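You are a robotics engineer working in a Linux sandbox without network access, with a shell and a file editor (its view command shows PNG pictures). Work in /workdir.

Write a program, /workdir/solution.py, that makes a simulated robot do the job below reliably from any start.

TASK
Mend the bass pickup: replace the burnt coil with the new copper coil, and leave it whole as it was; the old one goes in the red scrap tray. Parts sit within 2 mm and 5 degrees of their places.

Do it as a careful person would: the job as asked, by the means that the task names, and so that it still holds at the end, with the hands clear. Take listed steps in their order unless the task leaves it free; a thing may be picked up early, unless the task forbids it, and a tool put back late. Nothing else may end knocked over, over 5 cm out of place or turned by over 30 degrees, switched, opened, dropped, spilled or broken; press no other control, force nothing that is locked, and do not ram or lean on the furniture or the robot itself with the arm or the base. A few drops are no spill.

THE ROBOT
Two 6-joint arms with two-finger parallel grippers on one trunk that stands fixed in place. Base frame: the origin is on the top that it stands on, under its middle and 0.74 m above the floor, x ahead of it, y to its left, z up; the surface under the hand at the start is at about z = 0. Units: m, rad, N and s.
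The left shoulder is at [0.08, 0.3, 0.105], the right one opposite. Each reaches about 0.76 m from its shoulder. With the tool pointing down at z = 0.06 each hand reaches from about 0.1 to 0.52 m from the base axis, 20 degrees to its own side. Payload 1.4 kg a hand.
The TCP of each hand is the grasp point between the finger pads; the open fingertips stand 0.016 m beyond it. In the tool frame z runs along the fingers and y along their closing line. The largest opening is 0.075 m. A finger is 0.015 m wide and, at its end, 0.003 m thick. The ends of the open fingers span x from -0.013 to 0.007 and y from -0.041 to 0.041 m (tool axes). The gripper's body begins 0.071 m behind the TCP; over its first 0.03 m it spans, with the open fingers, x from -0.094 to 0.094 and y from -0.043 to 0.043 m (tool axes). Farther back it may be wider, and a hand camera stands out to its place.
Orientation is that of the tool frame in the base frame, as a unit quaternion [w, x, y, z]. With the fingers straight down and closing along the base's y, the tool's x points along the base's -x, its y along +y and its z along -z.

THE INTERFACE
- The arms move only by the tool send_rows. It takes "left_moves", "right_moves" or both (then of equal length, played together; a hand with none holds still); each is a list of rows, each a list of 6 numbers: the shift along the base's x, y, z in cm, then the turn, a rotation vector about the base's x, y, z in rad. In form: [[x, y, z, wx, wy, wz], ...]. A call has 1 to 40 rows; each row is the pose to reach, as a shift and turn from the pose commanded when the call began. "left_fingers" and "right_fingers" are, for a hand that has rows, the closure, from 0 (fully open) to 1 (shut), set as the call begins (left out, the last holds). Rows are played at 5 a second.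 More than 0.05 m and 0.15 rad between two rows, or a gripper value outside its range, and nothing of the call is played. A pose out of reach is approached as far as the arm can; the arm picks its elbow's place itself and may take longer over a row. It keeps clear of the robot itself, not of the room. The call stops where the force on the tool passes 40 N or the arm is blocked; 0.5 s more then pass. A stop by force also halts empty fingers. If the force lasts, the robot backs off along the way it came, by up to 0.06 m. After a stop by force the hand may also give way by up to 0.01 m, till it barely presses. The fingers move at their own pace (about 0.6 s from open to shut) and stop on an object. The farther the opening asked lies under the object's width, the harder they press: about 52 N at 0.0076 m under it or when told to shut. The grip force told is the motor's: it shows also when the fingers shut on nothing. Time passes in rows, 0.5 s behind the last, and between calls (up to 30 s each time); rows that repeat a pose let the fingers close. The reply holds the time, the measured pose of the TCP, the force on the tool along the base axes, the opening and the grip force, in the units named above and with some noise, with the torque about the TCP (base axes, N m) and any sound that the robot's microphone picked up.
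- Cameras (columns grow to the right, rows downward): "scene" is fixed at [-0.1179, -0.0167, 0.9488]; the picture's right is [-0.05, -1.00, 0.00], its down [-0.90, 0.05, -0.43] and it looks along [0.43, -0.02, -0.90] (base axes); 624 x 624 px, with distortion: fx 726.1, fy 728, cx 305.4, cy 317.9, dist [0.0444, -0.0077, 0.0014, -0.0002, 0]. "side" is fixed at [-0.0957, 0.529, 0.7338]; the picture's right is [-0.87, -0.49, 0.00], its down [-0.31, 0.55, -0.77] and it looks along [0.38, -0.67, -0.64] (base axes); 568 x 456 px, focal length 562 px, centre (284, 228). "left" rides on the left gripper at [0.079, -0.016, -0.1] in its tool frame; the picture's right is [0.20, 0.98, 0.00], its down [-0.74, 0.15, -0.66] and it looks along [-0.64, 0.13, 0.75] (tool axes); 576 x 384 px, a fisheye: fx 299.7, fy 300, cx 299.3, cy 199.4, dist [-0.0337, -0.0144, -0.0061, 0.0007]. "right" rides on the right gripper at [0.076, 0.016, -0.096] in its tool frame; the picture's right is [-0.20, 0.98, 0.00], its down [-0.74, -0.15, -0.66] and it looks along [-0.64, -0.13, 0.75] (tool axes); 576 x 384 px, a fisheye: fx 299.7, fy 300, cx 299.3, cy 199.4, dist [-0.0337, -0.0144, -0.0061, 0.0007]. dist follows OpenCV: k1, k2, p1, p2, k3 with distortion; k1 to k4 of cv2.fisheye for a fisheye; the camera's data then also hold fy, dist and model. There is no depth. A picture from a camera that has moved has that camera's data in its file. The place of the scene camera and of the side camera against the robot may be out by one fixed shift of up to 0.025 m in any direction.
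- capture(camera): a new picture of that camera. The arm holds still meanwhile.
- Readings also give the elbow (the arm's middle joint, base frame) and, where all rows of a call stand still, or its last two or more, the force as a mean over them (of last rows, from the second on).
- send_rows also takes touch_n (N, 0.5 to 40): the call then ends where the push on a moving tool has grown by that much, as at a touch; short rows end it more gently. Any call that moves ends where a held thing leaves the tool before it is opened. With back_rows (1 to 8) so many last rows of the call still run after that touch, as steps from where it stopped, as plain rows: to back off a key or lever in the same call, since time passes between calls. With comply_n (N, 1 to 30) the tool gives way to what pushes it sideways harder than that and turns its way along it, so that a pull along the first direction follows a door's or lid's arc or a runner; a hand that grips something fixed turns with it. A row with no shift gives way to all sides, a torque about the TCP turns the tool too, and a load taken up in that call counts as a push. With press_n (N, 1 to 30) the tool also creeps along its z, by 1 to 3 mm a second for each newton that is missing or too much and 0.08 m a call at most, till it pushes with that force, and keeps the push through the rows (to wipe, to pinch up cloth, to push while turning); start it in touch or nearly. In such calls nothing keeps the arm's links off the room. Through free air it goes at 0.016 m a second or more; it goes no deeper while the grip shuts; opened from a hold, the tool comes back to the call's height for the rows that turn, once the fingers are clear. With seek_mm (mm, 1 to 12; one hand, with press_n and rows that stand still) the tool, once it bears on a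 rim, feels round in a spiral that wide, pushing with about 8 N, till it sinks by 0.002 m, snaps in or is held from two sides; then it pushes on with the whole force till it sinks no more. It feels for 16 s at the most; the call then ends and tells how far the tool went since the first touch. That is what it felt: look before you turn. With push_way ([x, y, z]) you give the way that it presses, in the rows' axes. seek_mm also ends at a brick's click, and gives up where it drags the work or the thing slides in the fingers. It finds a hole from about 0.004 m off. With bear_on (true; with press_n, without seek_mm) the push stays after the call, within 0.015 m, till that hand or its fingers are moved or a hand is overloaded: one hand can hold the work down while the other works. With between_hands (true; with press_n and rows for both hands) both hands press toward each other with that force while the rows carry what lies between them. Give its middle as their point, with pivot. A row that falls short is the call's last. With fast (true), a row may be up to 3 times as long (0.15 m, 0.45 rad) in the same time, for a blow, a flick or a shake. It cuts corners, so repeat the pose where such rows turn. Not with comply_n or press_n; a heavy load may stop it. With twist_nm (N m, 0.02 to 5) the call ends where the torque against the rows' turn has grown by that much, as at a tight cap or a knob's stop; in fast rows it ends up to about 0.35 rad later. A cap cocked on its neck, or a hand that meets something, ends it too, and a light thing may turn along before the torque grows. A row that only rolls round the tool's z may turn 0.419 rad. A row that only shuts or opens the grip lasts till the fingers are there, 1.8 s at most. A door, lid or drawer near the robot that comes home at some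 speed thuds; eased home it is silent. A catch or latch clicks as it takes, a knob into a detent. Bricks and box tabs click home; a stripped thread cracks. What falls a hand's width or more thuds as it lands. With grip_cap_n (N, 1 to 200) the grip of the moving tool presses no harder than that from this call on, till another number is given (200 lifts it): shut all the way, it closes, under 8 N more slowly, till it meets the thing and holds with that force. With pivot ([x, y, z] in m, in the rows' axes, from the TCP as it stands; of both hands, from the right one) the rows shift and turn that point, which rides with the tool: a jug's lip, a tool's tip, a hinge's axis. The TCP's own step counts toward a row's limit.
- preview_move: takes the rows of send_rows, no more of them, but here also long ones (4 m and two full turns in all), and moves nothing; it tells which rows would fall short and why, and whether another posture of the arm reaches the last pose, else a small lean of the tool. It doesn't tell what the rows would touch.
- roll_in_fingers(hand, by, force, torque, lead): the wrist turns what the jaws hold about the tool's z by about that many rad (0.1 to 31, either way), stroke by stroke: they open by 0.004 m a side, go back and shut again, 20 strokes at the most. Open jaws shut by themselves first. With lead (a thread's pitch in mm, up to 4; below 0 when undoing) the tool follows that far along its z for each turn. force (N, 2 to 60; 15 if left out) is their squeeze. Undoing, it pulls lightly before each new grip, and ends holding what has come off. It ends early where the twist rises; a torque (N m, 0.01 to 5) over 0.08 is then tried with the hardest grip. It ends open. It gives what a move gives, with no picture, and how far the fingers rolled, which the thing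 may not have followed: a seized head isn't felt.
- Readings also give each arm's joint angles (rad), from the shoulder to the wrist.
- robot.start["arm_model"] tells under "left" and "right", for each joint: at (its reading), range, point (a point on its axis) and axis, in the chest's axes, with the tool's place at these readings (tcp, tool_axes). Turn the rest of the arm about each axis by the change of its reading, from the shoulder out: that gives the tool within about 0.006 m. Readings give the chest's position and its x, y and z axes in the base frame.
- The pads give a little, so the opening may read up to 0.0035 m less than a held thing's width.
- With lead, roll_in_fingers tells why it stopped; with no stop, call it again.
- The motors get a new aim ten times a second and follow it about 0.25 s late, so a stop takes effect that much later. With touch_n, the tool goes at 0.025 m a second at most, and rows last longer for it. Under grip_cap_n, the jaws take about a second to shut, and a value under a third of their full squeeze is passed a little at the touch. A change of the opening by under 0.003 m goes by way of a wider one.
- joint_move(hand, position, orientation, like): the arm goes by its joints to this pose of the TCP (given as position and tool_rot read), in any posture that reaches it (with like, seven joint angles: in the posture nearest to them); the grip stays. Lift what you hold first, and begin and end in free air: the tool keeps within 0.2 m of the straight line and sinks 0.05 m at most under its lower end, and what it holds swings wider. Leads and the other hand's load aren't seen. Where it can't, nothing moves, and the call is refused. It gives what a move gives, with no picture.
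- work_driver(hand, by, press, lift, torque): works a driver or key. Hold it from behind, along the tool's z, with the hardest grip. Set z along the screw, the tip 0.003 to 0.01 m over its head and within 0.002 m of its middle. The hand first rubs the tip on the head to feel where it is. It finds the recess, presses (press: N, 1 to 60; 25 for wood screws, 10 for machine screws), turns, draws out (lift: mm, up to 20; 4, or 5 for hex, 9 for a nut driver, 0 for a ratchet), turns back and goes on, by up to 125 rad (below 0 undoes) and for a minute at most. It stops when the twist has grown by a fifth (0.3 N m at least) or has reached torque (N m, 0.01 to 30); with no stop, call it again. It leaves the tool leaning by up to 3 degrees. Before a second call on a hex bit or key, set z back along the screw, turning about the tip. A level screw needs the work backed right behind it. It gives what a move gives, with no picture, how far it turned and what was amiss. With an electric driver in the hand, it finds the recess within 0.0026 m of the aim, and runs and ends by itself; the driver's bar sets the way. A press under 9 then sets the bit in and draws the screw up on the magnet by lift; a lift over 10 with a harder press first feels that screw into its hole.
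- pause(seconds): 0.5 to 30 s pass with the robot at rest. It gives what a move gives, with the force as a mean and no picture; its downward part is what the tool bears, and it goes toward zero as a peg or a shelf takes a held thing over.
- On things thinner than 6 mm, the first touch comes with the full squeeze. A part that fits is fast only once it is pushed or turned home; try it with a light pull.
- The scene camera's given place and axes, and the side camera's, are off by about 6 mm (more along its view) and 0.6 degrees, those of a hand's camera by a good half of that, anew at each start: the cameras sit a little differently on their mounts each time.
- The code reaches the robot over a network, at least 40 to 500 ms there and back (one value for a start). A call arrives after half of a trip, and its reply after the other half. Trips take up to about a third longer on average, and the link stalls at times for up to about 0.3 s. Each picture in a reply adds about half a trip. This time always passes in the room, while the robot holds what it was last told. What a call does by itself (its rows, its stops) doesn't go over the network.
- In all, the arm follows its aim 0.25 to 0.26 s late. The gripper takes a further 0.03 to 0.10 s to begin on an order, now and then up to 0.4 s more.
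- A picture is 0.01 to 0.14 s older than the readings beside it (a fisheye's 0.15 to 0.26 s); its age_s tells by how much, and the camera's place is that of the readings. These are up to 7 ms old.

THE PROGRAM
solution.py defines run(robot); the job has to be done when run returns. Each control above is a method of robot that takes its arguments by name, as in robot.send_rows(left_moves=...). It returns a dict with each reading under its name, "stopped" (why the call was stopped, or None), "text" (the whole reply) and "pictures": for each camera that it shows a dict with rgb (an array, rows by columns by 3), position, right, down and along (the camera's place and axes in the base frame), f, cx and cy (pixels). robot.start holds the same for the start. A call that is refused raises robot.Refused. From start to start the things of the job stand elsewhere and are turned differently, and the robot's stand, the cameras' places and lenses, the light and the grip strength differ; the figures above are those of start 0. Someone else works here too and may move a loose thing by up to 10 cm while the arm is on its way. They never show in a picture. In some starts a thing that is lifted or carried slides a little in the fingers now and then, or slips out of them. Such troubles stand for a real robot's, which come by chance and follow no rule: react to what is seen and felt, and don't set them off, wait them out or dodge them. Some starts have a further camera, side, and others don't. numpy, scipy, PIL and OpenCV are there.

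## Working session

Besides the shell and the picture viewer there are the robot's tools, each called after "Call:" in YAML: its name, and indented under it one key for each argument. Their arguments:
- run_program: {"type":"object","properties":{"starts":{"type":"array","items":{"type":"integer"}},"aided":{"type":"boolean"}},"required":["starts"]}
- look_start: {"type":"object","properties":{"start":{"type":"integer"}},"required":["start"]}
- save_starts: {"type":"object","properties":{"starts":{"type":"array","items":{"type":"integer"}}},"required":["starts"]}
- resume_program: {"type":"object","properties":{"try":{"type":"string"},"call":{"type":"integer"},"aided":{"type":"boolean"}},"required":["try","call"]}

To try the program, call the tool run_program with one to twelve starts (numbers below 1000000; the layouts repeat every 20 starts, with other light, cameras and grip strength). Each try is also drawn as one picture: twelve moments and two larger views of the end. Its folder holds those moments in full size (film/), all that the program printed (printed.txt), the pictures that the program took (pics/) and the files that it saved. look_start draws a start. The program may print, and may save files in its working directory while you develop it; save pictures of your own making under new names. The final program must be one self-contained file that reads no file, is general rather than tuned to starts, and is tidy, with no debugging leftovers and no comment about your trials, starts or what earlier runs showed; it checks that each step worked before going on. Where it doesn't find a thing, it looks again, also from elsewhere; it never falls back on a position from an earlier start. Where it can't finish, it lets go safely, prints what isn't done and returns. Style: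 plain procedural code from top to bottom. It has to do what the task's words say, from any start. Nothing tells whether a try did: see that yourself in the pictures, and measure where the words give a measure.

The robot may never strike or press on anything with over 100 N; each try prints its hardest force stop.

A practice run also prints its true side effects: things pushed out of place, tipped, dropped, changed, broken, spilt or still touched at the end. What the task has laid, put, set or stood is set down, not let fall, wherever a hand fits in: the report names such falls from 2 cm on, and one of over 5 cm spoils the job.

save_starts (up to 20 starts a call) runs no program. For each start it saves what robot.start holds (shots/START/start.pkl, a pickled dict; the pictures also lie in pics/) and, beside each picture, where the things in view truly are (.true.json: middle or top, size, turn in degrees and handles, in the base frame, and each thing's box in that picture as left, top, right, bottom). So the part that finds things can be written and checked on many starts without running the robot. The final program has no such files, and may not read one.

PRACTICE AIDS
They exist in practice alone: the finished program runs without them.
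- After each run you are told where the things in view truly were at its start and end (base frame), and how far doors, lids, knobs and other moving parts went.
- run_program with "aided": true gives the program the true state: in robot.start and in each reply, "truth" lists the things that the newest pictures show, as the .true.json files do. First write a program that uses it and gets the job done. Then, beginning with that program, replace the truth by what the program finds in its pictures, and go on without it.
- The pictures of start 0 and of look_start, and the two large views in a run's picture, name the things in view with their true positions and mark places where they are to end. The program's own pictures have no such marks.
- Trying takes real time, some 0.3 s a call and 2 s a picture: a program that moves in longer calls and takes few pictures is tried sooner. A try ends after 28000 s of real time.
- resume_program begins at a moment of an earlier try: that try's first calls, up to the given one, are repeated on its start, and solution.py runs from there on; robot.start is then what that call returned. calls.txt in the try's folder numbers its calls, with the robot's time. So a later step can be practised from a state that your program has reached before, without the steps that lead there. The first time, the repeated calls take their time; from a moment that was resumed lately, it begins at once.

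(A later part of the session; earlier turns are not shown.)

Call:
run_program:
  starts: [0,1,3,4,8,11]
  aided: true

```text
start 0: the program ran to its end; ended at 487 s after 248 calls; force stops 0; side effects: none; picture: runs/010_start0/film.png
truly, at the start (base frame, m): copper coil middle [0.146, -0.047, 0.006], turned 101.0 degrees; white taped coil middle [0.269, -0.115, 0.044], turned -90.0 degrees; blue pickup cover middle [0.269, -0.115, 0.039], turned -90.0 degrees; scrap top [0.284, -0.275, 0.004], turned 0.0 degrees; valve shield middle [0.379, 0.275, 0.03], turned -90.0 degrees; valve shield middle [0.439, 0.275, 0.03], turned -90.0 degrees; valve shield middle [0.379, 0.219, 0.03], turned -90.0 degrees; green pilot jewel middle [0.319, 0.275, 0.009], turned -90.0 degrees; valve shield middle [0.379, 0.163, 0.03], turned -90.0 degrees; red scrap tray middle [0.284, -0.275, 0.013], turned 0.0 degrees; pointer knob middle [0.259, 0.275, 0.008], turned -100.0 degrees; red fuse cap middle [0.319, 0.163, 0.01], turned -90.0 degrees; pointer knob middle [0.259, 0.219, 0.008], turned -145.0 degrees; red patch plug middle [0.31, -0.422, 0.007], turned -90.0 degrees; pointer knob middle [0.259, 0.163, 0.008], turned -60.0 degrees; pointer knob middle [0.199, 0.275, 0.008], turned -70.0 degrees
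truly, at the end (base frame, m): copper coil middle [0.269, -0.115, 0.03], turned -90.0 degrees; white taped coil middle [0.269, -0.116, 0.044], turned -90.0 degrees; blue pickup cover middle [0.269, -0.115, 0.039], turned -90.0 degrees; burnt coil middle [0.282, -0.275, 0.01], turned 180.0 degrees; scrap top [0.284, -0.275, 0.004], turned 0.0 degrees; valve shield middle [0.379, 0.275, 0.03], turned -90.0 degrees; valve shield middle [0.439, 0.275, 0.03], turned -90.0 degrees; valve shield middle [0.379, 0.219, 0.03], turned -90.0 degrees; green pilot jewel middle [0.319, 0.275, 0.009], turned -90.0 degrees; valve shield middle [0.379, 0.163, 0.03], turned -90.0 degrees; pointer knob middle [0.259, 0.275, 0.008], turned -100.0 degrees; red scrap tray middle [0.284, -0.275, 0.013], turned 0.0 degrees; red fuse cap middle [0.319, 0.163, 0.01], turned -90.0 degrees; pointer knob middle [0.259, 0.219, 0.008], turned -145.0 degrees; red patch plug middle [0.31, -0.422, 0.007], turned -90.0 degrees; pointer knob middle [0.259, 0.163, 0.008], turned -60.0 degrees
The copper coil is not in the fingers.
The pickup is mended and the burnt coil is in the scrap tray.

start 1: the program ran to its end; ended at 479 s after 235 calls; force stops 0; side effects: none; picture: runs/010_start1/film.png
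truly, at the start (base frame, m): copper coil middle [0.157, -0.118, 0.006], turned 14.0 degrees; white taped coil middle [0.269, -0.115, 0.044], turned -90.0 degrees; blue pickup cover middle [0.269, -0.115, 0.039], turned -90.0 degrees; scrap top [0.339, 0.042, 0.004], turned -1.0 degrees; valve shield middle [0.379, 0.275, 0.03], turned -90.0 degrees; valve shield middle [0.439, 0.275, 0.03], turned -90.0 degrees; valve shield middle [0.379, 0.219, 0.03], turned -90.0 degrees; green pilot jewel middle [0.319, 0.275, 0.009], turned -90.0 degrees; valve shield middle [0.379, 0.163, 0.03], turned -90.0 degrees; pointer knob middle [0.259, 0.275, 0.008], turned -100.0 degrees; red fuse cap middle [0.319, 0.163, 0.01], turned -90.0 degrees; pointer knob middle [0.259, 0.219, 0.008], turned -145.0 degrees; red patch plug middle [0.31, -0.422, 0.007], turned -90.0 degrees; pointer knob middle [0.259, 0.163, 0.008], turned -60.0 degrees; pointer knob middle [0.199, 0.275, 0.008], turned -70.0 degrees; red patch plug middle [0.31, -0.464, 0.007], turned -90.0 degrees
truly, at the end (base frame, m): copper coil middle [0.269, -0.115, 0.03], turned -90.0 degrees; white taped coil middle [0.269, -0.115, 0.044], turned -90.0 degrees; blue pickup cover middle [0.269, -0.115, 0.039], turned -90.0 degrees; burnt coil middle [0.338, 0.042, 0.01], turned 179.0 degrees; scrap top [0.339, 0.042, 0.004], turned -1.0 degrees; valve shield middle [0.379, 0.275, 0.03], turned -90.0 degrees; valve shield middle [0.439, 0.275, 0.03], turned -90.0 degrees; valve shield middle [0.379, 0.219, 0.03], turned -90.0 degrees; green pilot jewel middle [0.319, 0.275, 0.009], turned -90.0 degrees; valve shield middle [0.379, 0.163, 0.03], turned -90.0 degrees; pointer knob middle [0.259, 0.275, 0.008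], turned -100.0 degrees; red fuse cap middle [0.319, 0.163, 0.01], turned -90.0 degrees; pointer knob middle [0.259, 0.219, 0.008], turned -145.0 degrees; pointer knob middle [0.259, 0.163, 0.008], turned -60.0 degrees; red patch plug middle [0.31, -0.422, 0.007], turned -90.0 degrees; pointer knob middle [0.199, 0.275, 0.008], turned -70.0 degrees
The pickup is mended and the burnt coil is in the scrap tray.

start 3: the program ran to its end; ended at 533 s after 233 calls; force stops 0; side effects: none; picture: runs/010_start3/film.png
truly, at the start (base frame, m): copper coil middle [0.129, -0.169, 0.006], turned 133.0 degrees; white taped coil middle [0.319, -0.165, 0.044], turned -90.0 degrees; blue pickup cover middle [0.319, -0.165, 0.039], turned -90.0 degrees; scrap top [0.334, -0.325, 0.004], turned 0.0 degrees; valve shield middle [0.429, 0.225, 0.03], turned -90.0 degrees; valve shield middle [0.429, 0.169, 0.03], turned -90.0 degrees; green pilot jewel middle [0.369, 0.225, 0.009], turned -90.0 degrees; red scrap tray middle [0.334, -0.325, 0.013], turned 0.0 degrees; valve shield middle [0.489, 0.225, 0.03], turned -90.0 degrees; pointer knob middle [0.309, 0.225, 0.008], turned -100.0 degrees; valve shield middle [0.429, 0.113, 0.03], turned -90.0 degrees; pointer knob middle [0.309, 0.169, 0.008], turned -145.0 degrees; red fuse cap middle [0.369, 0.113, 0.01], turned -90.0 degrees; pointer knob middle [0.309, 0.113, 0.008], turned -60.0 degrees; pointer knob middle [0.249, 0.225, 0.008], turned -70.0 degrees; pointer knob middle [0.249, 0.169, 0.008], turned -125.0 degrees
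truly, at the end (base frame, m): copper coil middle [0.319, -0.165, 0.03], turned -90.0 degrees; white taped coil middle [0.319, -0.165, 0.044], turned -90.0 degrees; blue pickup cover middle [0.319, -0.165, 0.039], turned -90.0 degrees; burnt coil middle [0.333, -0.326, 0.01], turned 180.0 degrees; scrap top [0.334, -0.325, 0.004], turned 0.0 degrees; valve shield middle [0.429, 0.225, 0.03], turned -90.0 degrees; valve shield middle [0.429, 0.169, 0.03], turned -90.0 degrees; green pilot jewel middle [0.369, 0.225, 0.009], turned -90.0 degrees; valve shield middle [0.489, 0.225, 0.03], turned -90.0 degrees; pointer knob middle [0.309, 0.225, 0.008], turned -100.0 degrees; valve shield middle [0.429, 0.113, 0.03], turned -90.0 degrees; pointer knob middle [0.309, 0.169, 0.008], turned -145.0 degrees; red scrap tray middle [0.334, -0.325, 0.013], turned 0.0 degrees; red fuse cap middle [0.369, 0.113, 0.01], turned -90.0 degrees; pointer knob middle [0.309, 0.113, 0.008], turned -60.0 degrees; pointer knob middle [0.249, 0.225, 0.008], turned -70.0 degrees
The white coil is not in the fingers.
The burnt coil is not in the fingers.
The pickup is mended and the burnt coil is in the scrap tray.

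start 4: the program ran to its end; ended at 165 s after 91 calls; force stops 0; side effects: none; picture: runs/010_start4/film.png
truly, at the start (base frame, m): copper coil middle [0.066, -0.143, 0.006], turned -72.0 degrees; blue pickup cover middle [0.269, -0.115, 0.039], turned -90.0 degrees; scrap top [0.284, -0.275, 0.004], turned 0.0 degrees; valve shield middle [0.379, 0.275, 0.03], turned -90.0 degrees; valve shield middle [0.439, 0.275, 0.03], turned -90.0 degrees; valve shield middle [0.379, 0.219, 0.03], turned -90.0 degrees; green pilot jewel middle [0.319, 0.275, 0.009], turned -90.0 degrees; valve shield middle [0.379, 0.163, 0.03], turned -90.0 degrees; red scrap tray middle [0.284, -0.275, 0.013], turned 0.0 degrees; pointer knob middle [0.259, 0.275, 0.008], turned -100.0 degrees; red fuse cap middle [0.319, 0.163, 0.01], turned -90.0 degrees; pointer knob middle [0.259, 0.219, 0.008], turned -145.0 degrees; red patch plug middle [0.31, -0.422, 0.007], turned -90.0 degrees; pointer knob middle [0.259, 0.163, 0.008], turned -60.0 degrees; red patch plug middle [0.31, -0.464, 0.007], turned -90.0 degrees; pointer knob middle [0.199, 0.275, 0.008], turned -70.0 degrees
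truly, at the end (base frame, m): copper coil middle [0.066, -0.143, 0.006], turned -72.0 degrees; steel screen middle [0.404, -0.114, 0.004], turned -90.0 degrees; white taped coil middle [0.348, -0.115, 0.007], turned -90.0 degrees; blue pickup cover middle [0.195, -0.12, 0.014], turned -90.0 degrees; burnt coil middle [0.282, -0.275, 0.01], turned 180.0 degrees; scrap top [0.284, -0.275, 0.004], turned 0.0 degrees; valve shield middle [0.379, 0.275, 0.03], turned -90.0 degrees; valve shield middle [0.439, 0.275, 0.03], turned -90.0 degrees; valve shield middle [0.379, 0.219, 0.03], turned -90.0 degrees; green pilot jewel middle [0.319, 0.275, 0.009], turned -90.0 degrees; valve shield middle [0.379, 0.163, 0.03], turned -90.0 degrees; pointer knob middle [0.259, 0.275, 0.008], turned -100.0 degrees; red scrap tray middle [0.284, -0.275, 0.013], turned 0.0 degrees; red fuse cap middle [0.319, 0.163, 0.01], turned -90.0 degrees; pointer knob middle [0.259, 0.219, 0.008], turned -145.0 degrees; red patch plug middle [0.31, -0.422, 0.007], turned -90.0 degrees
Stopped: the copper coil is out of reach. Not done: fit the copper coil, fit the steel screen, fit the white coil, fit the cover.

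start 8: the program ran to its end; ended at 657 s after 263 calls; force stops 0; side effects: none; picture: runs/010_start8/film.png
truly, at the start (base frame, m): copper coil middle [0.411, -0.236, 0.006], turned 97.0 degrees; white taped coil middle [0.319, -0.215, 0.044], turned -90.0 degrees; blue pickup cover middle [0.319, -0.215, 0.039], turned -90.0 degrees; scrap top [0.334, -0.375, 0.004], turned 0.0 degrees; amplifier chassis middle [0.334, 0.4, 0.063], turned -90.0 degrees; red scrap tray middle [0.334, -0.375, 0.013], turned 0.0 degrees; valve shield middle [0.429, 0.175, 0.03], turned -90.0 degrees; green pilot jewel middle [0.369, 0.175, 0.009], turned -90.0 degrees; valve shield middle [0.489, 0.175, 0.03], turned -90.0 degrees; pointer knob middle [0.309, 0.175, 0.008], turned -100.0 degrees; valve shield middle [0.429, 0.119, 0.03], turned -90.0 degrees; pickup leaflet middle [0.597, -0.178, 0.133], turned -96.0 degrees; pointer knob middle [0.249, 0.175, 0.008], turned -70.0 degrees; pointer knob middle [0.309, 0.119, 0.008], turned -145.0 degrees; amplifier leaflet middle [0.633, 0.4, 0.133], turned -90.0 degrees; valve shield middle [0.429, 0.063, 0.03], turned -90.0 degrees
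truly, at the end (base frame, m): copper coil middle [0.319, -0.215, 0.031], turned -90.0 degrees; white taped coil middle [0.319, -0.215, 0.044], turned -90.0 degrees; blue pickup cover middle [0.319, -0.215, 0.039], turned -90.0 degrees; burnt coil middle [0.333, -0.377, 0.01], turned 180.0 degrees; scrap top [0.334, -0.375, 0.004], turned 0.0 degrees; amplifier chassis middle [0.334, 0.4, 0.063], turned -90.0 degrees; valve shield middle [0.429, 0.175, 0.03], turned -90.0 degrees; red scrap tray middle [0.334, -0.375, 0.013], turned 0.0 degrees; green pilot jewel middle [0.369, 0.175, 0.009], turned -90.0 degrees; valve shield middle [0.489, 0.175, 0.03], turned -90.0 degrees; pointer knob middle [0.309, 0.175, 0.008], turned -100.0 degrees; valve shield middle [0.429, 0.119, 0.03], turned -90.0 degrees; pickup leaflet middle [0.597, -0.178, 0.133], turned -96.0 degrees; pointer knob middle [0.249, 0.175, 0.008], turned -70.0 degrees; pointer knob middle [0.309, 0.119, 0.008], turned -145.0 degrees; amplifier leaflet middle [0.633, 0.4, 0.133], turned -90.0 degrees
The pickup is mended and the burnt coil is in the scrap tray.

start 11: the program ran to its end; ended at 192 s after 125 calls; force stops 0; side effects: none; picture: runs/010_start11/film.png
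truly, at the start (base frame, m): copper coil middle [0.372, -0.041, 0.006], turned 55.0 degrees; white taped coil middle [0.269, -0.115, 0.044], turned -90.0 degrees; blue pickup cover middle [0.269, -0.115, 0.039], turned -90.0 degrees; scrap top [0.177, -0.107, 0.004], turned 92.0 degrees; valve shield middle [0.379, 0.275, 0.03], turned -90.0 degrees; valve shield middle [0.439, 0.275, 0.03], turned -90.0 degrees; valve shield middle [0.379, 0.219, 0.03], turned -90.0 degrees; green pilot jewel middle [0.319, 0.275, 0.009], turned -90.0 degrees; valve shield middle [0.379, 0.163, 0.03], turned -90.0 degrees; pointer knob middle [0.259, 0.275, 0.008], turned -100.0 degrees; red fuse cap middle [0.319, 0.163, 0.01], turned -90.0 degrees; pointer knob middle [0.259, 0.219, 0.008], turned -145.0 degrees; red patch plug middle [0.31, -0.422, 0.007], turned -90.0 degrees; pointer knob middle [0.259, 0.163, 0.008], turned -60.0 degrees; pointer knob middle [0.199, 0.275, 0.008], turned -70.0 degrees; red patch plug middle [0.31, -0.464, 0.007], turned -90.0 degrees
truly, at the end (base frame, m): copper coil middle [0.372, -0.041, 0.006], turned 55.0 degrees; steel screen middle [0.409, -0.039, 0.011], turned 2.0 degrees; white taped coil middle [0.418, -0.112, 0.007], turned -90.0 degrees; blue pickup cover middle [0.349, -0.139, 0.014], turned -90.0 degrees; burnt coil middle [0.269, -0.115, 0.031], turned -90.0 degrees; scrap top [0.177, -0.107, 0.004], turned 92.0 degrees; valve shield middle [0.379, 0.275, 0.03], turned -90.0 degrees; valve shield middle [0.439, 0.275, 0.03], turned -90.0 degrees; valve shield middle [0.379, 0.219, 0.03], turned -90.0 degrees; green pilot jewel middle [0.319, 0.275, 0.009], turned -90.0 degrees; valve shield middle [0.379, 0.163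, 0.03], turned -90.0 degrees; red patch plug middle [0.31, -0.422, 0.007], turned -90.0 degrees; pointer knob middle [0.259, 0.275, 0.008], turned -100.0 degrees; red fuse cap middle [0.319, 0.163, 0.01], turned -90.0 degrees; pointer knob middle [0.259, 0.219, 0.008], turned -145.0 degrees; red patch plug middle [0.31, -0.464, 0.007], turned -90.0 degrees
Stopped: there is no room for the steel screen. Not done: lift off the steel screen, lay the burnt coil in the scrap tray, fit the copper coil, fit the steel screen, fit the white coil, fit the cover.
```

```bash
cd /workdir && wc -l src/*.py dev/*.py
```

```text
   66 src/a_head.py
  132 src/b_shapes.py
  243 src/c_vision.py
  156 src/d_arm.py
  274 src/e_look.py
  257 src/f_job.py
   30 dev/armfit.py
  123 dev/ba.py
   43 dev/ba2.py
   50 dev/base0.py
   49 dev/base1.py
    5 dev/build.py
   17 dev/e1.py
   33 dev/e2.py
   37 dev/e3.py
   14 dev/e4.py
   11 dev/e5.py
   34 dev/e6.py
   63 dev/fing.py
   51 dev/fing2.py
   23 dev/kin0.py
   20 dev/lib.py
   14 dev/mont.py
   11 dev/plot.py
   20 dev/show.py
   76 dev/trace.py
   18 dev/u.py
 1870 total
```

```bash
cd /workdir && cat src/a_head.py src/b_shapes.py
```

```text
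"""Mend the bass pickup.

The right hand lifts the cover, the white coil and the steel screen off the pole pins and
parks them, lays the burnt coil in the scrap tray, and stacks the copper coil, the screen,
the white coil and the cover back on the pins. Things are located by fitting their outlines
to the pictures, and every grasp and fit is steered and checked with the hand camera.

Lengths are in mm, angles in rad, poses are 4 x 4 matrices. A part's frame has its origin
under its middle, x along the row of holes (to a coil's round end) and z up.
"""
from types import SimpleNamespace

import cv2
import numpy as np
from scipy.ndimage import map_coordinates
from scipy.optimize import least_squares
from scipy.spatial.transform import Rotation

DEG = np.pi / 180
inv = np.linalg.inv
norm = np.linalg.norm


# ---------------------------------------------------------------- poses

def frame(shift=(0, 0, 0), turn=(0, 0, 0)):
    T = np.eye(4)
    T[:3, :3] = cv2.Rodrigues(np.array(turn, float))[0]
    T[:3, 3] = shift
    return T


def level(x, y, z, heading):
    return frame((x, y, z), (0, 0, heading))


def turn_of(T):
    return Rotation.from_matrix(T[:3, :3]).as_rotvec()


def heading_of(T):
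    return np.arctan2(T[1, 0], T[0, 0])


def tilt_of(T):
    return np.arccos(np.clip(T[2, 2], -1, 1))


def offset_of(A, B):
    """Shift and turn that lead from A to B, in the axes of A."""
    D = inv(A) @ B
    return np.r_[D[:3, 3], turn_of(D)]


def apply(T, points):
    return np.asarray(points, float) @ T[:3, :3].T + T[:3, 3]


def wrap(angle):
    return (angle + np.pi) % (2 * np.pi) - np.pi


OVER = frame(turn=(np.pi, 0, 0))        # a level frame -> the tool pointing down, and back
END_FOR_END = frame(turn=(0, 0, np.pi))


# ---------------------------------------------------------------- shapes
# An outline is a table of points on level edges, with the columns: place (3), outward
# direction (3), height of the wall under the edge, whether the wall's foot counts where the
# wall is seen (a silhouette), and the step in colour from outside to inside (3, 0 if unknown).

HOLES = np.array([-28.5, -9.5, 9.5, 28.5])
SEAT = 25.0                             # top of the base plate
PIN_TOP = 52.0
TRAY_FLOOR = 4.0
BLOCK = (84.55, 34.75, 20.9)            # half length, half width, height


def edge_rows(places, outward, wall, silhouette, step):
    outward = np.broadcast_to(outward, places.shape)
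    return np.hstack([places, outward, np.tile([wall, silhouette, *step], (len(places), 1))])


def straight(a, b, z, outward, spacing, wall=0, silhouette=0, step=(0, 0, 0)):
    n = max(2, int(norm(np.subtract(b, a)) / spacing))
    places = np.linspace([*a, z], [*b, z], n + 2)[1:-1]
    return edge_rows(places, [*outward, 0], wall, silhouette, step)


def curve(x, y, z, radius, first, last, n, wall=0):
    angles = np.linspace(first, last, 2 * n + 1)[1::2] * DEG
    outward = np.column_stack([np.cos(angles), np.sin(angles), 0 * angles])
    return edge_rows([x, y, z] + radius * outward, outward, wall, 0, (0, 0, 0))


def long_sides(x0, x1, half, z, spacing, **kind):
    return [straight((x0, s * half), (x1, s * half), z, (0, s), spacing, **kind) for s in (1, -1)]


def short_sides(x0, x1, half, z, spacing, **kind):
    return [straight((x, -half), (x, half), z, (s, 0), spacing, **kind) for x, s in ((x0, -1), (x1, 1))]


def hole_rims(radius, z):
    return [curve(x, 0, z, radius, 0, 360, 18) for x in HOLES]


def box_points(x0, x1, half, z0, z1):
    return np.array([(x, y, z) for x in np.linspace(x0, x1, 7) for y in (-half, half) for z in (z0, z1)])


def coil_outline(half, height, corner, hole):
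    a, b = corner - 43, half - corner
    return np.vstack(long_sides(a, 43 - half, half, height, 3, wall=height) + hole_rims(hole, height) + [
        curve(43 - half, 0, height, half, -90, 90, 22, height),
        straight((-43, -b), (-43, b), height, (-1, 0), 1.2, height),
        curve(a, b, height, corner, 90, 180, 6, height),
        curve(a, -b, height, corner, 180, 270, 6, height)])


def cover_outline():
    a, b, z = 46.4, 13.18, 27.5
    return np.vstack(long_sides(-a, a, b, z, 3, wall=z) + short_sides(-a, a, b, z, 1.5, wall=z)
                     + short_sides(-a, a, b, z, 1.5, wall=z, silhouette=1) + hole_rims(3.3, z))


def screen_outline():
    sheet = dict(wall=1, silhouette=1)
    holes = np.vstack(hole_rims(3.33, 1))
    holes[:, 3:6] *= -1
    holes[:, 6:8] = 0.8, 1
    return np.vstack([holes] + short_sides(-42.95, 42.95, 10.85, 1, 1, **sheet)
                     + long_sides(-43, -36, 10.85, 1, 1.1, **sheet) + long_sides(36, 43, 10.85, 1, 1.1, **sheet)
                     + long_sides(-34, 34, 9.6, 7, 3, step=(-0.58, -0.58, -0.58)) + long_sides(-34, 34, 10.85, 7, 6))


def holder_outline():
    a, b, z = BLOCK
    wood = dict(wall=z - 1.15, silhouette=1, step=(0.9, 0.2, -0.4))
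    plate = dict(wall=3, silhouette=1, step=(-0.8, -0.55, -0.2))
    brass = dict(wall=2, silhouette=1, step=(0.7, 0.7, 0.1))
    rows = long_sides(-a, a, b, z, 3.5, **wood) + short_sides(-a, a, b, z, 2, **wood)
    rows += long_sides(-55.5, 55.5, 13.5, SEAT, 3, **plate) + short_sides(-55.5, 55.5, 13.5, SEAT, 0.6, **plate)
    for s in (1, -1):
        rows.append(straight((s * 51.1, -8.5), (s * 51.1, 8.5), 28.55, (-s, 0), 0.8, **brass))
    rows = np.vstack(rows)
    return rows[(np.abs(np.abs(rows[:, 0]) - 55.5) > 0.1) | (np.abs(rows[:, 1]) > 9.8)]


def tray_outline():
    a, b, z, corner = 58.3, 33.4, 25.5, 11.3
    rows = long_sides(-a, a, b + corner, z, 4) + short_sides(-a - corner, a + corner, b, z, 3)
    rows += [curve(a * x, b * y, z, corner, first, first + 90, 8)
             for x, y, first in ((1, 1, 0), (-1, 1, 90), (-1, -1, 180), (1, -1, 270))]
    return np.vstack(rows)


def shape(name, outline, length, width, height, face, **more):
    """face is the height of the plane that shows best from above."""
    body = box_points(-length / 2, length / 2, width / 2, 0, height)
    return SimpleNamespace(name=name, outline=outline, length=length, width=width, height=height,
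                           face=face, body=body, **more)


# seat: height of the part's foot on the pins; bite: how far the fingertips reach below its top
HOLDER = shape("holder", holder_outline(), 2 * BLOCK[0], 2 * BLOCK[1], BLOCK[2], BLOCK[2])
TRAY = shape("scrap tray", tray_outline(), 140, 90, 26, 26)
BURNT = shape("burnt coil", coil_outline(10.7, 11, 6, 3.45), 86, 21, 11, 11, seat=SEAT, bite=7.5)
COPPER = shape("copper coil", coil_outline(10.7, 11, 6, 3.45), 86, 21, 11, 11, seat=SEAT, bite=8)
SCREEN = shape("steel screen", screen_outline(), 86, 21.7, 7, 1, seat=SEAT + 11, bite=4.7)
WHITE = shape("white coil", coil_outline(9.1, 13, 4, 3.45), 86, 18, 13, 13, seat=SEAT + 12, bite=5)
COVER = shape("cover", cover_outline(), 93, 26.4, 27.5, 27.5, seat=SEAT, bite=16)
PINS = [box_points(x - 3, x + 3, 3, SEAT, PIN_TOP) for x in HOLES]

# Corners of a finger as the hand camera sees it: tool x, y beyond half the opening, tool z.
FINGER = np.array([[7.13, 24.53, -53.13], [7.22, 7.5, -12.46], [6.87, 2.71, 15.66], [4.49, 0.36, 17.69],
                   [-8.8, -0.4, 9.92], [-53.09, 2.44, -39.92]])
FINGERTIP = 16.0


def finger_points(side, gap, spacing=1.5):
    """Points along one finger's silhouette, each with the direction of its edge."""
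    corners = (FINGER + [0, gap / 2, 0]) * [1, side, 1]
    places, ways = [], []
    for a, b in zip(corners, corners[1:]):
        n = max(3, int(norm(b - a) / spacing))
        places.append(a + np.linspace(0.14, 0.86, n)[:, None] * (b - a))
        ways.append(np.tile(side * (b - a) / norm(b - a), (n, 1)))
    return np.vstack(places), np.vstack(ways)


def finger_bodies(gap):
    base = [[7, 0, -60], [7, 28, -62], [-30, 0, -60]]
    lower = np.vstack([FINGER[1:5], [[7, 0, -12], [-25, 0, -12]]])
    upper = np.vstack([FINGER[[0, 1, 5]], base, [[7, 0, -12], [-25, 0, -12]]])
    return [(corners + [0, gap / 2, 0]) * [1, side, 1] for corners in (lower, upper) for side in (1, -1)]
```

```bash
cd /workdir && cat src/c_vision.py
```

```text
# ---------------------------------------------------------------- pictures

def given_place(picture):
    axes = np.column_stack([picture["right"], picture["down"], picture["along"]])
    return frame(np.array(picture["position"]) * 1000, Rotation.from_matrix(axes).as_rotvec())


def new_view(picture, place):
    """A picture made ready for measuring; place is the camera's pose."""
    rgb = cv2.GaussianBlur(picture["rgb"].astype(np.float32), (3, 3), 0.45)
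    height, width = rgb.shape[:2]
    view = SimpleNamespace(rgb=rgb, place=place, size=np.array([width, height]),
                           focal=np.array([picture["f"], picture.get("fy", picture["f"])]),
                           centre=np.array([picture["cx"], picture["cy"]]),
                           fisheye=picture.get("model") == "fisheye",
                           dist=np.r_[picture.get("dist", []), np.zeros(5)], hidden=[])
    rows = slice(0, height // 2) if view.fisheye else slice(height // 4, 3 * height // 4)
    pixels = rgb[rows, width // 6:5 * width // 6].reshape(-1, 3)[::5] + 4
    grey = pixels[(np.abs(np.log(pixels[:, 0] / pixels[:, 2])) < 0.35) & (pixels[:, 1] > 55)]
    view.table = np.median(grey if len(grey) > 50 else pixels, axis=0)
    return view


def project(view, points, pose=np.eye(4)):
    """Pixels of points given in the frame of pose."""
    P = apply(inv(view.place) @ pose, points)
    k = view.dist
    if view.fisheye:
        r = np.hypot(P[..., :1], P[..., 1:2]) + 1e-9
        t = np.minimum(np.arctan2(r, P[..., 2:]), 1.45)
        flat = P[..., :2] / r * t * (1 + k[0] * t**2 + k[1] * t**4 + k[2] * t**6 + k[3] * t**8)
    else:
        flat = np.clip(P[..., :2] / np.maximum(P[..., 2:], 1), -1.5, 1.5)
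        x, y = flat[..., :1], flat[..., 1:]
        r2 = x * x + y * y
        flat = flat * (1 + k[0] * r2 + k[1] * r2**2 + k[4] * r2**3) + np.concatenate(
            [2 * k[2] * x * y + k[3] * (r2 + 2 * x * x), k[2] * (r2 + 2 * y * y) + 2 * k[3] * x * y], -1)
    return flat * view.focal + view.centre


def clear_at(view, pixels, bodies=()):
    """Which pixels lie in the picture and behind none of the convex bodies."""
    mask = np.zeros(view.size[::-1], np.uint8)
    for body in view.hidden + list(bodies):
        hull = cv2.convexHull(project(view, body).astype(np.float32)).round().astype(np.int32)
        cv2.fillConvexPoly(mask, hull, 1)
        cv2.polylines(mask, [hull], True, 1, 4)
    cell = np.clip(pixels.round().astype(int), 0, view.size - 1)
    inside = ((pixels > 3) & (pixels < view.size - 4)).all(-1)
    if view.fisheye:
        inside &= norm(pixels - view.centre, axis=-1) < 0.9 * view.focal[0]
    return inside & (mask[cell[..., 1], cell[..., 0]] == 0)


def colours_at(view, pixels):
    pixels = pixels.astype(np.float32)
    return cv2.remap(view.rgb, pixels[..., 0], pixels[..., 1], cv2.INTER_LINEAR, borderMode=cv2.BORDER_REPLICATE)


def ramp(value, zero, one):
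    return np.clip((value - zero) / (one - zero), 0, 1)


def likeness(view, colours, thing):
    """From 0 to 1, how much colours look like the thing (the bare table for None)."""
    relative = np.log((np.maximum(colours, 0) + 4) / view.table)
    light = relative[..., 1]
    red, blue = relative[..., 0] - light, relative[..., 2] - light
    if thing is HOLDER:
        return ramp(red - blue, 0.3, 0.5) * ramp(red, 0.55, 0.42) * ramp(light, -0.7, -0.4)
    if thing is TRAY:
        return ramp(red, 0.5, 0.75) * ramp(blue, -0.38, -0.25)
    if thing is COPPER:
        return ramp(red, 0.42, 0.56) * ramp(blue, -0.22, -0.36)
    if thing is COVER:
        return ramp(blue - red, 0.25, 0.5)
    if thing is BURNT:
        return ramp(light, -0.45, -0.75) * ramp(red - blue, 0.08, 0.25) * ramp(red, 0.8, 0.6)
    if thing is WHITE:
        return ramp(light + 4 * (red - blue), 0.15, 0.45) * ramp(red - blue, 0.45, 0.33) * ramp(light, -0.8, -0.5)
    if thing is SCREEN:
        return ramp(np.abs(red - blue), 0.4, 0.25) * ramp(light, -1.2, -0.9)
    return ramp(np.hypot(red, blue), 0.16, 0.09) * ramp(np.abs(light + 0.08), 0.5, 0.33)


def seen_points(view, outline, pose):
    """Outline points as seen from the camera: the foot of a wall that faces it is its silhouette."""
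    eye = (inv(pose) @ view.place)[:3, 3]
    points = outline[:, :3].copy()
    facing = ((eye - points) * outline[:, 3:6]).sum(1) > 0
    points[:, 2] -= outline[:, 6] * outline[:, 7] * facing
    return points, facing


def edge_offsets(view, pixels, normals, steps, reach):
    """Distance along each normal to the nearest strong edge, and that edge's strength."""
    along = np.arange(-reach - 1, reach + 1.1, 0.5)
    tangents = normals[:, ::-1] * [-1, 1]
    at = (pixels[:, None, None] + along[:, None, None] * normals[:, None, None]
          + np.array([-0.7, 0.7])[:, None] * tangents[:, None, None])
    profile = np.stack([map_coordinates(view.rgb[..., c], [at[..., 1], at[..., 0]], order=3, prefilter=False)
                        for c in range(3)], -1).mean(2)
    fall = (profile[:, :-2] - profile[:, 2:]) * 100 / view.table[1]
    strength = np.where(steps.any(1)[:, None], (fall * steps[:, None]).sum(2), norm(fall, axis=2))
    before, here, after = strength[:, :-2], strength[:, 1:-1], strength[:, 2:]
    along = along[2:-2]
    merit = np.where((here >= before) & (here > after) & (here > 0), here, 0) ** 0.7 * np.exp(-(along / reach) ** 2)
    best = np.arange(len(pixels)), merit.argmax(1)
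    bend = np.minimum(before[best] - 2 * here[best] + after[best], -1e-6)
    fine = np.clip(0.25 * (before[best] - after[best]) / bend, -0.25, 0.25)
    return along[best[1]] + fine, np.where(merit[best] > 0, here[best], 0)


def measure_edges(view, thing, pose, bodies, reach):
    """Visible outline points of a thing, the pixels of their edges, the normals and the weights."""
    outline = thing.outline
    points, facing = seen_points(view, outline, pose)
    pixels = project(view, points, pose)
    way = project(view, points + 0.1 * np.cross([0, 0, 1], outline[:, 3:6]), pose) - pixels
    normals = way[:, ::-1] * [-1, 1] / (norm(way, axis=1)[:, None] + 1e-12)
    outward = project(view, points + 0.1 * outline[:, 3:6], pose) - pixels
    normals *= np.sign((normals * outward).sum(1))[:, None]
    wall = ((project(view, points - outline[:, 6:7] * [0, 0, 1], pose) - pixels) * normals).sum(1)
    sliver = facing & (outline[:, 7] == 0) & (wall > 0.6) & (wall < 3)
    use = clear_at(view, pixels, bodies) & ~sliver
    if use.sum() < 12:
        return None
    offsets, strength = edge_offsets(view, pixels[use], normals[use], outline[use, 8:], reach)
    return points[use], pixels[use] + offsets[:, None] * normals[use], normals[use], ramp(strength, 2, 12)


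def fit_pose(view, thing, pose, expected, spread, bodies=(), reaches=(5, 3, 2, 1.5)):
    """Pose at which a thing's outline lies on the picture's edges, and the share of it that does.

    spread tells how far (6 shifts and turns) the pose may lie from the expected one.
    """
    nudges = np.diag([0.02] * 3 + [0.0004] * 3)
    for reach in reaches:
        found = measure_edges(view, thing, pose, bodies, reach)
        if found is None:
            return pose, 0.0
        points, pixels, normals, weights = found
        for _ in range(3):
            miss, *moved = [((project(view, points, pose @ frame(d[:3], d[3:])) - pixels) * normals).sum(1)
                            for d in [np.zeros(6), *nudges]]
            slope = (np.array(moved) - miss).T / nudges.diagonal()
            weight = weights / (1 + (miss / (0.3 * reach)) ** 2) ** 2 / (0.45 * reach) ** 2
            change = -np.linalg.solve(slope.T @ (slope * weight[:, None]) + np.diag(1 / spread**2),
                                      slope.T @ (weight * miss) + offset_of(expected, pose) / spread**2)
            pose = pose @ frame(change[:3], change[3:])
    good = np.exp(-(miss / 0.8) ** 4) * ramp(weights, 0, 0.2)
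    return pose, float(good.sum() / max(len(good), 0.4 * len(thing.outline)))


def plan_view(view, centre, half, z, cell, bodies=()):
    """The picture laid flat on the level plane at height z: colours, and where they are valid."""
    steps = np.arange(-half, half + 1) * cell
    x, y = np.meshgrid(centre[0] + steps, centre[1] + steps)
    pixels = project(view, np.stack([x, y, np.full_like(x, z)], -1))
    return colours_at(view, pixels), clear_at(view, pixels, bodies)


def stencil(view, thing, pose, half, cell):
    """What a thing looks like in a plan view: edge directions, and its colour against its surroundings."""
    eye, z = view.place[:3, 3], pose[2, 3] + thing.face
    points = apply(pose, seen_points(view, thing.outline, pose)[0])
    flat = eye + (points - eye) * ((z - eye[2]) / (points[:, 2] - eye[2]))[:, None]
    cells = np.clip(((flat[:, :2] - pose[:2, 3]) / cell).round().astype(int) + half, 0, 2 * half)
    angles = 2 * (np.arctan2(thing.outline[:, 4], thing.outline[:, 3]) + heading_of(pose))
    marks = np.zeros((2 * half + 1, 2 * half + 1, 3), np.float32)
    np.add.at(marks, (cells[:, 1], cells[:, 0]), np.column_stack([np.cos(angles), np.sin(angles), 0 * angles]))
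    marks /= len(cells)
    steps = np.arange(-half, half + 1) * cell
    x, y = np.abs(np.tensordot(pose[:2, :2].T, np.meshgrid(steps, steps), 1))
    beyond = np.maximum(x - thing.length / 2, y - thing.width / 2)
    inner, outer = beyond < -1.5, (beyond > 1.5) & (beyond < 8)
    if thing is HOLDER:
        inner &= (x > 58) | (y > 15)
    marks[..., 2] = inner / inner.sum() - 0.5 * outer / outer.sum()
    return marks


def search(view, thing, centre, radius, headings, z=0.0, bodies=(), count=3):
    """The likeliest level poses of a thing with its foot at height z, the best first."""
    cell = 1.0 if view.fisheye and radius < 60 else 1.6
    half, free = int((np.hypot(thing.length, thing.width) / 2 + 12) / cell), int(radius / cell) + 1
    colours, valid = plan_view(view, centre, half + free, z + thing.face, cell, bodies)
    logs = cv2.GaussianBlur(np.log(colours + 25), (0, 0), 0.7)
    gx, gy = cv2.Sobel(logs, -1, 1, 0) / 8, cv2.Sobel(logs, -1, 0, 1) / 8
    cos2, sin2, power = (gx * gx - gy * gy).sum(2), (2 * gx * gy).sum(2), (gx * gx + gy * gy).sum(2)
    layers = np.dstack([cos2 / (power + 0.0015), sin2 / (power + 0.0015), likeness(view, colours, thing)])
    layers = cv2.GaussianBlur((layers * valid[..., None]).astype(np.float32), (0, 0), 0.7)
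    scores = np.array([cv2.matchTemplate(layers, stencil(view, thing, level(*centre[:2], z, heading), half, cell),
                                         cv2.TM_CCORR) for heading in headings])
    best, which = scores.max(0), scores.argmax(0)
    poses = []
    for _ in range(count):
        row, column = np.unravel_index(best.argmax(), best.shape)
        if best[row, column] > 0.2:
            poses.append(level(centre[0] + (column - free) * cell, centre[1] + (row - free) * cell,
                               z, headings[which[row, column]]))
        cv2.circle(best, (int(column), int(row)), int(max(4, radius / 8) / cell), -1, -1)
    return poses


def colour_share(view, thing, pose, bodies=()):
    """How much of the visible top of a thing has its colour."""
    y = 0.36 * thing.width if thing is HOLDER else 0.27 * thing.width
    points = [[(x, side * y, thing.face) for x in np.linspace(-0.44, 0.44, 19) * thing.length] for side in (1, -1)]
    pixels = project(view, points, pose)
    clear = clear_at(view, pixels, bodies)
    return float(likeness(view, colours_at(view, pixels), thing)[clear].mean()) if clear.sum() > 5 else 0.0


def fit_mount(view, gap, given):
    """The hand camera's true pose on the tool, from the fingers' silhouettes, and the share that fits."""
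    points, ways = map(np.vstack, zip(finger_points(1, gap), finger_points(-1, gap)))
    view.place = given
    pixels = project(view, points)
    way = project(view, points + 0.1 * ways) - pixels
    normals = way[:, ::-1] * [-1, 1] / norm(way, axis=1)[:, None]
    gy, gx = np.gradient(cv2.GaussianBlur(np.log(view.rgb.mean(2) + 10), (0, 0), 2))
    shifts = np.stack(np.meshgrid(*[np.arange(-15, 15.1, 1.2)] * 3), -1).reshape(-1, 3)
    u, v = np.clip(project(view, points[::2] - shifts[:, None]).round().astype(int), 0, view.size - 1).T
    rise = np.clip(gx[v, u] * normals[::2, :1] + gy[v, u] * normals[::2, 1:], -0.05, 0.08).mean(0)
    change = np.r_[shifts[rise.argmax()], 0, 0, 0]
    spread = np.array([5, 5, 5, 0.2 * DEG, 0.2 * DEG, 0.2 * DEG])

    def seen(change):
        view.place = frame(change[:3]) @ given @ frame(turn=change[3:])
        return project(view, points)

    for reach in (5, 3, 2):
        pixels = seen(change)
        offsets, strength = edge_offsets(view, pixels, normals, np.full(points.shape, -0.58), reach)
        pixels += offsets[:, None] * normals
        weights = ramp(strength, 2, 12)
        change = least_squares(lambda c: np.r_[((seen(c) - pixels) * normals).sum(1) * weights / 0.4, c / spread],
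                               change, loss="soft_l1", x_scale=spread).x
    miss = ((seen(change) - pixels) * normals).sum(1)
    return view.place, float(np.mean((np.abs(miss) < 0.7) & (weights > 0.1)))
```

```bash
cd /workdir && cat src/d_arm.py
```

```text
# ---------------------------------------------------------------- the arm
# Friction makes each joint stop short of its command by its "play", so commands lead by that much.

JOINTS = [0, 1, 3, 4, 5, 6]             # the readings list one more joint, which never turns
GRIP_FORCE = 20
arm = SimpleNamespace()


def kinematics(joints):
    """Pose of the tool at these joint angles, and its Jacobian."""
    T, lines = frame(arm.chest), []
    for axis, point, angle in zip(arm.axes, arm.points, joints - arm.zero):
        lines.append((T[:3, :3] @ axis, apply(T, point)))
        T = T @ frame(point, axis * angle) @ frame(-point)
    T = T @ arm.tcp
    axes, points = np.array(lines).transpose(1, 0, 2)
    return T, np.hstack([np.cross(axes, T[:3, 3] - points), axes]).T


def step_between(A, B):
    """Shift and turn from A to B in the base's axes."""
    return np.r_[B[:3, 3] - A[:3, 3], turn_of(B @ inv(A))]


def solve(pose, joints):
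    for _ in range(30):
        T, jacobian = kinematics(joints)
        change = np.linalg.lstsq(jacobian, step_between(T, pose), rcond=None)[0]
        joints = joints + change / max(1, np.abs(change).max() / 0.3)
        if np.abs(change).max() < 1e-5:
            break
    return joints


def tool_at(joints):
    """Where the tool truly is at these readings."""
    return kinematics(joints + arm.offsets)[0]


def joints_for(pose):
    """Readings at which the tool truly is at a pose that points downward."""
    x, y = pose[:2, 3] - arm.points[0, :2]
    swing = np.arctan2(y, x)
    return solve(pose, np.array([swing, 0.2, 1.6, 1.35, np.pi / 2, wrap(swing + np.pi - heading_of(pose))])) - arm.offsets


def reachable(pose):
    joints = joints_for(pose)
    return (norm(step_between(tool_at(joints), pose)) < 0.1
            and (joints > arm.limits[:, 0]).all() and (joints < arm.limits[:, 1]).all())


def read(reply):
    w, x, y, z = reply["right_tool_rot"]
    pose = frame(np.array(reply["right_position"]) * 1000, Rotation.from_quat([x, y, z, w]).as_rotvec())
    arm.joints = solve(pose, np.array(reply["right_joint angles"])[JOINTS])
    arm.tool = tool_at(arm.joints)
    arm.gap = reply["right_finger_gap"] * 1000
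    arm.stopped = reply["stopped"]


def start_arm(robot):
    model = robot.start["arm_model"]["right"]
    arm.robot = robot
    arm.chest = np.array(robot.start["chest position"]) * 1000
    arm.zero = np.array(model["at"])[JOINTS]
    arm.axes = np.array(model["axis"])[JOINTS]
    arm.axes /= norm(arm.axes, axis=1)[:, None]
    arm.points = np.array(model["point"])[JOINTS] * 1000
    arm.limits = np.array(model["range"])[JOINTS] + [0.04, -0.04]
    arm.tcp = frame(np.array(model["tcp"]) * 1000, Rotation.from_matrix(np.array(model["tool_axes"]).T).as_rotvec())
    arm.offsets = np.zeros(6)
    arm.play = np.array([7, 19, 18, 12, 12, 16]) / 1000
    arm.doubt = np.full(6, 0.5)
    read(robot.start)
    arm.command = arm.joints.copy()


def send(commands, **options):
    """Play a list of joint commands, in steps that a row can take."""
    steps = [arm.command]
    for joints in commands:
        size = step_between(kinematics(steps[-1])[0], kinematics(joints)[0])
        count = int(max(norm(size[:3]) / 42, norm(size[3:]) / 0.135)) + 1
        steps.extend(np.linspace(steps[-1], joints, count + 1)[1:])
    for first in range(0, len(steps) - 1, 40):
        start, *poses = [kinematics(joints)[0] for joints in steps[first:first + 41]]
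        rows = [(step_between(start, pose) / [10, 10, 10, 1, 1, 1]).tolist() for pose in poses]
        read(arm.robot.send_rows(right_moves=rows, **options))
        if arm.stopped:
            arm.command, arm.doubt = arm.joints.copy(), np.ones(6)
            return
    arm.command = steps[-1].copy()


def follow(path, learn=True, **options):
    """Lead the joints along a list of joint angles; in free air, learn their play from the result."""
    commands, reached, side, run = [], arm.joints, np.zeros(6), np.zeros(6)
    for joints in path:
        moving = np.abs(joints - reached) > 0.0012
        way = np.where(moving, np.sign(joints - reached), side)
        run = np.where(way == side, run, 0) + np.abs(joints - reached) * moving
        reached, side = np.where(moving, joints, reached), way
        commands.append(joints + side * arm.play)
    send(commands, **options)
    if learn and not arm.stopped:
        clear = run > 0.012
        surprise = np.clip(arm.command - arm.joints - side * arm.play, -0.025, 0.025) * clear
        arm.command -= arm.doubt * surprise
        arm.play = np.clip(arm.play + 0.1 * (1 - arm.doubt) * side * surprise, 0.003, 0.035)
        arm.doubt = np.where(clear, np.maximum(0.15, arm.doubt / (1 + arm.doubt)), arm.doubt)


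def path_through(poses, pace=20):
    """Joint angles that lead the tool through these poses, about pace mm apart."""
    path = [arm.joints]
    for pose in poses:
        start, end = path[-1], joints_for(pose)
        count = int(max(norm(pose[:3, 3] - tool_at(start)[:3, 3]) / pace, np.abs(end - start).max() / 0.12)) + 1
        path.extend(np.linspace(start, end, count + 1)[1:])
    return [np.clip(joints, *arm.limits.T) for joints in path[1:]]


def glide(goal, pace=10, **options):
    """A short, straight move."""
    path = path_through([goal], pace)
    follow(path + path[-1:], **options)


def sway(poses):
    """Go through poses and come to rest at the last while rocking the joints, which undoes their friction.

    The joints rock against each other, so the tool hardly moves and gives way easily.
    """
    path = [joints_for(pose) for pose in poses] + [joints_for(poses[-1])] * 6
    excess = np.r_[np.full(len(poses), 0.004), np.linspace(0.003, -0.006, 6)]
    rocked = [joints + (-1) ** k * np.array([1, 1, -1, 1, 1, 1]) * (arm.play + extra)
              for k, (joints, extra) in enumerate(zip(path, excess))]
    send([*np.repeat(rocked, 2, axis=0), path[-1]])


def settle(goal, tolerance):
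    """Bring the tool to a pose nearby in free air, to within tolerance at the ends of a part."""
    for _ in range(3):
        miss = offset_of(goal, arm.tool)
        if norm([*miss[:2], 0.7 * miss[2], 30 * miss[5]]) < tolerance:
            return
        sway([goal])
        if not arm.stopped:
            arm.command, arm.doubt = arm.joints.copy(), np.full(6, 0.15)


def set_fingers(opening):
    send([arm.command] * 2, right_fingers=float(np.clip(1 - opening / 75, 0, 1)), grip_cap_n=GRIP_FORCE)
```

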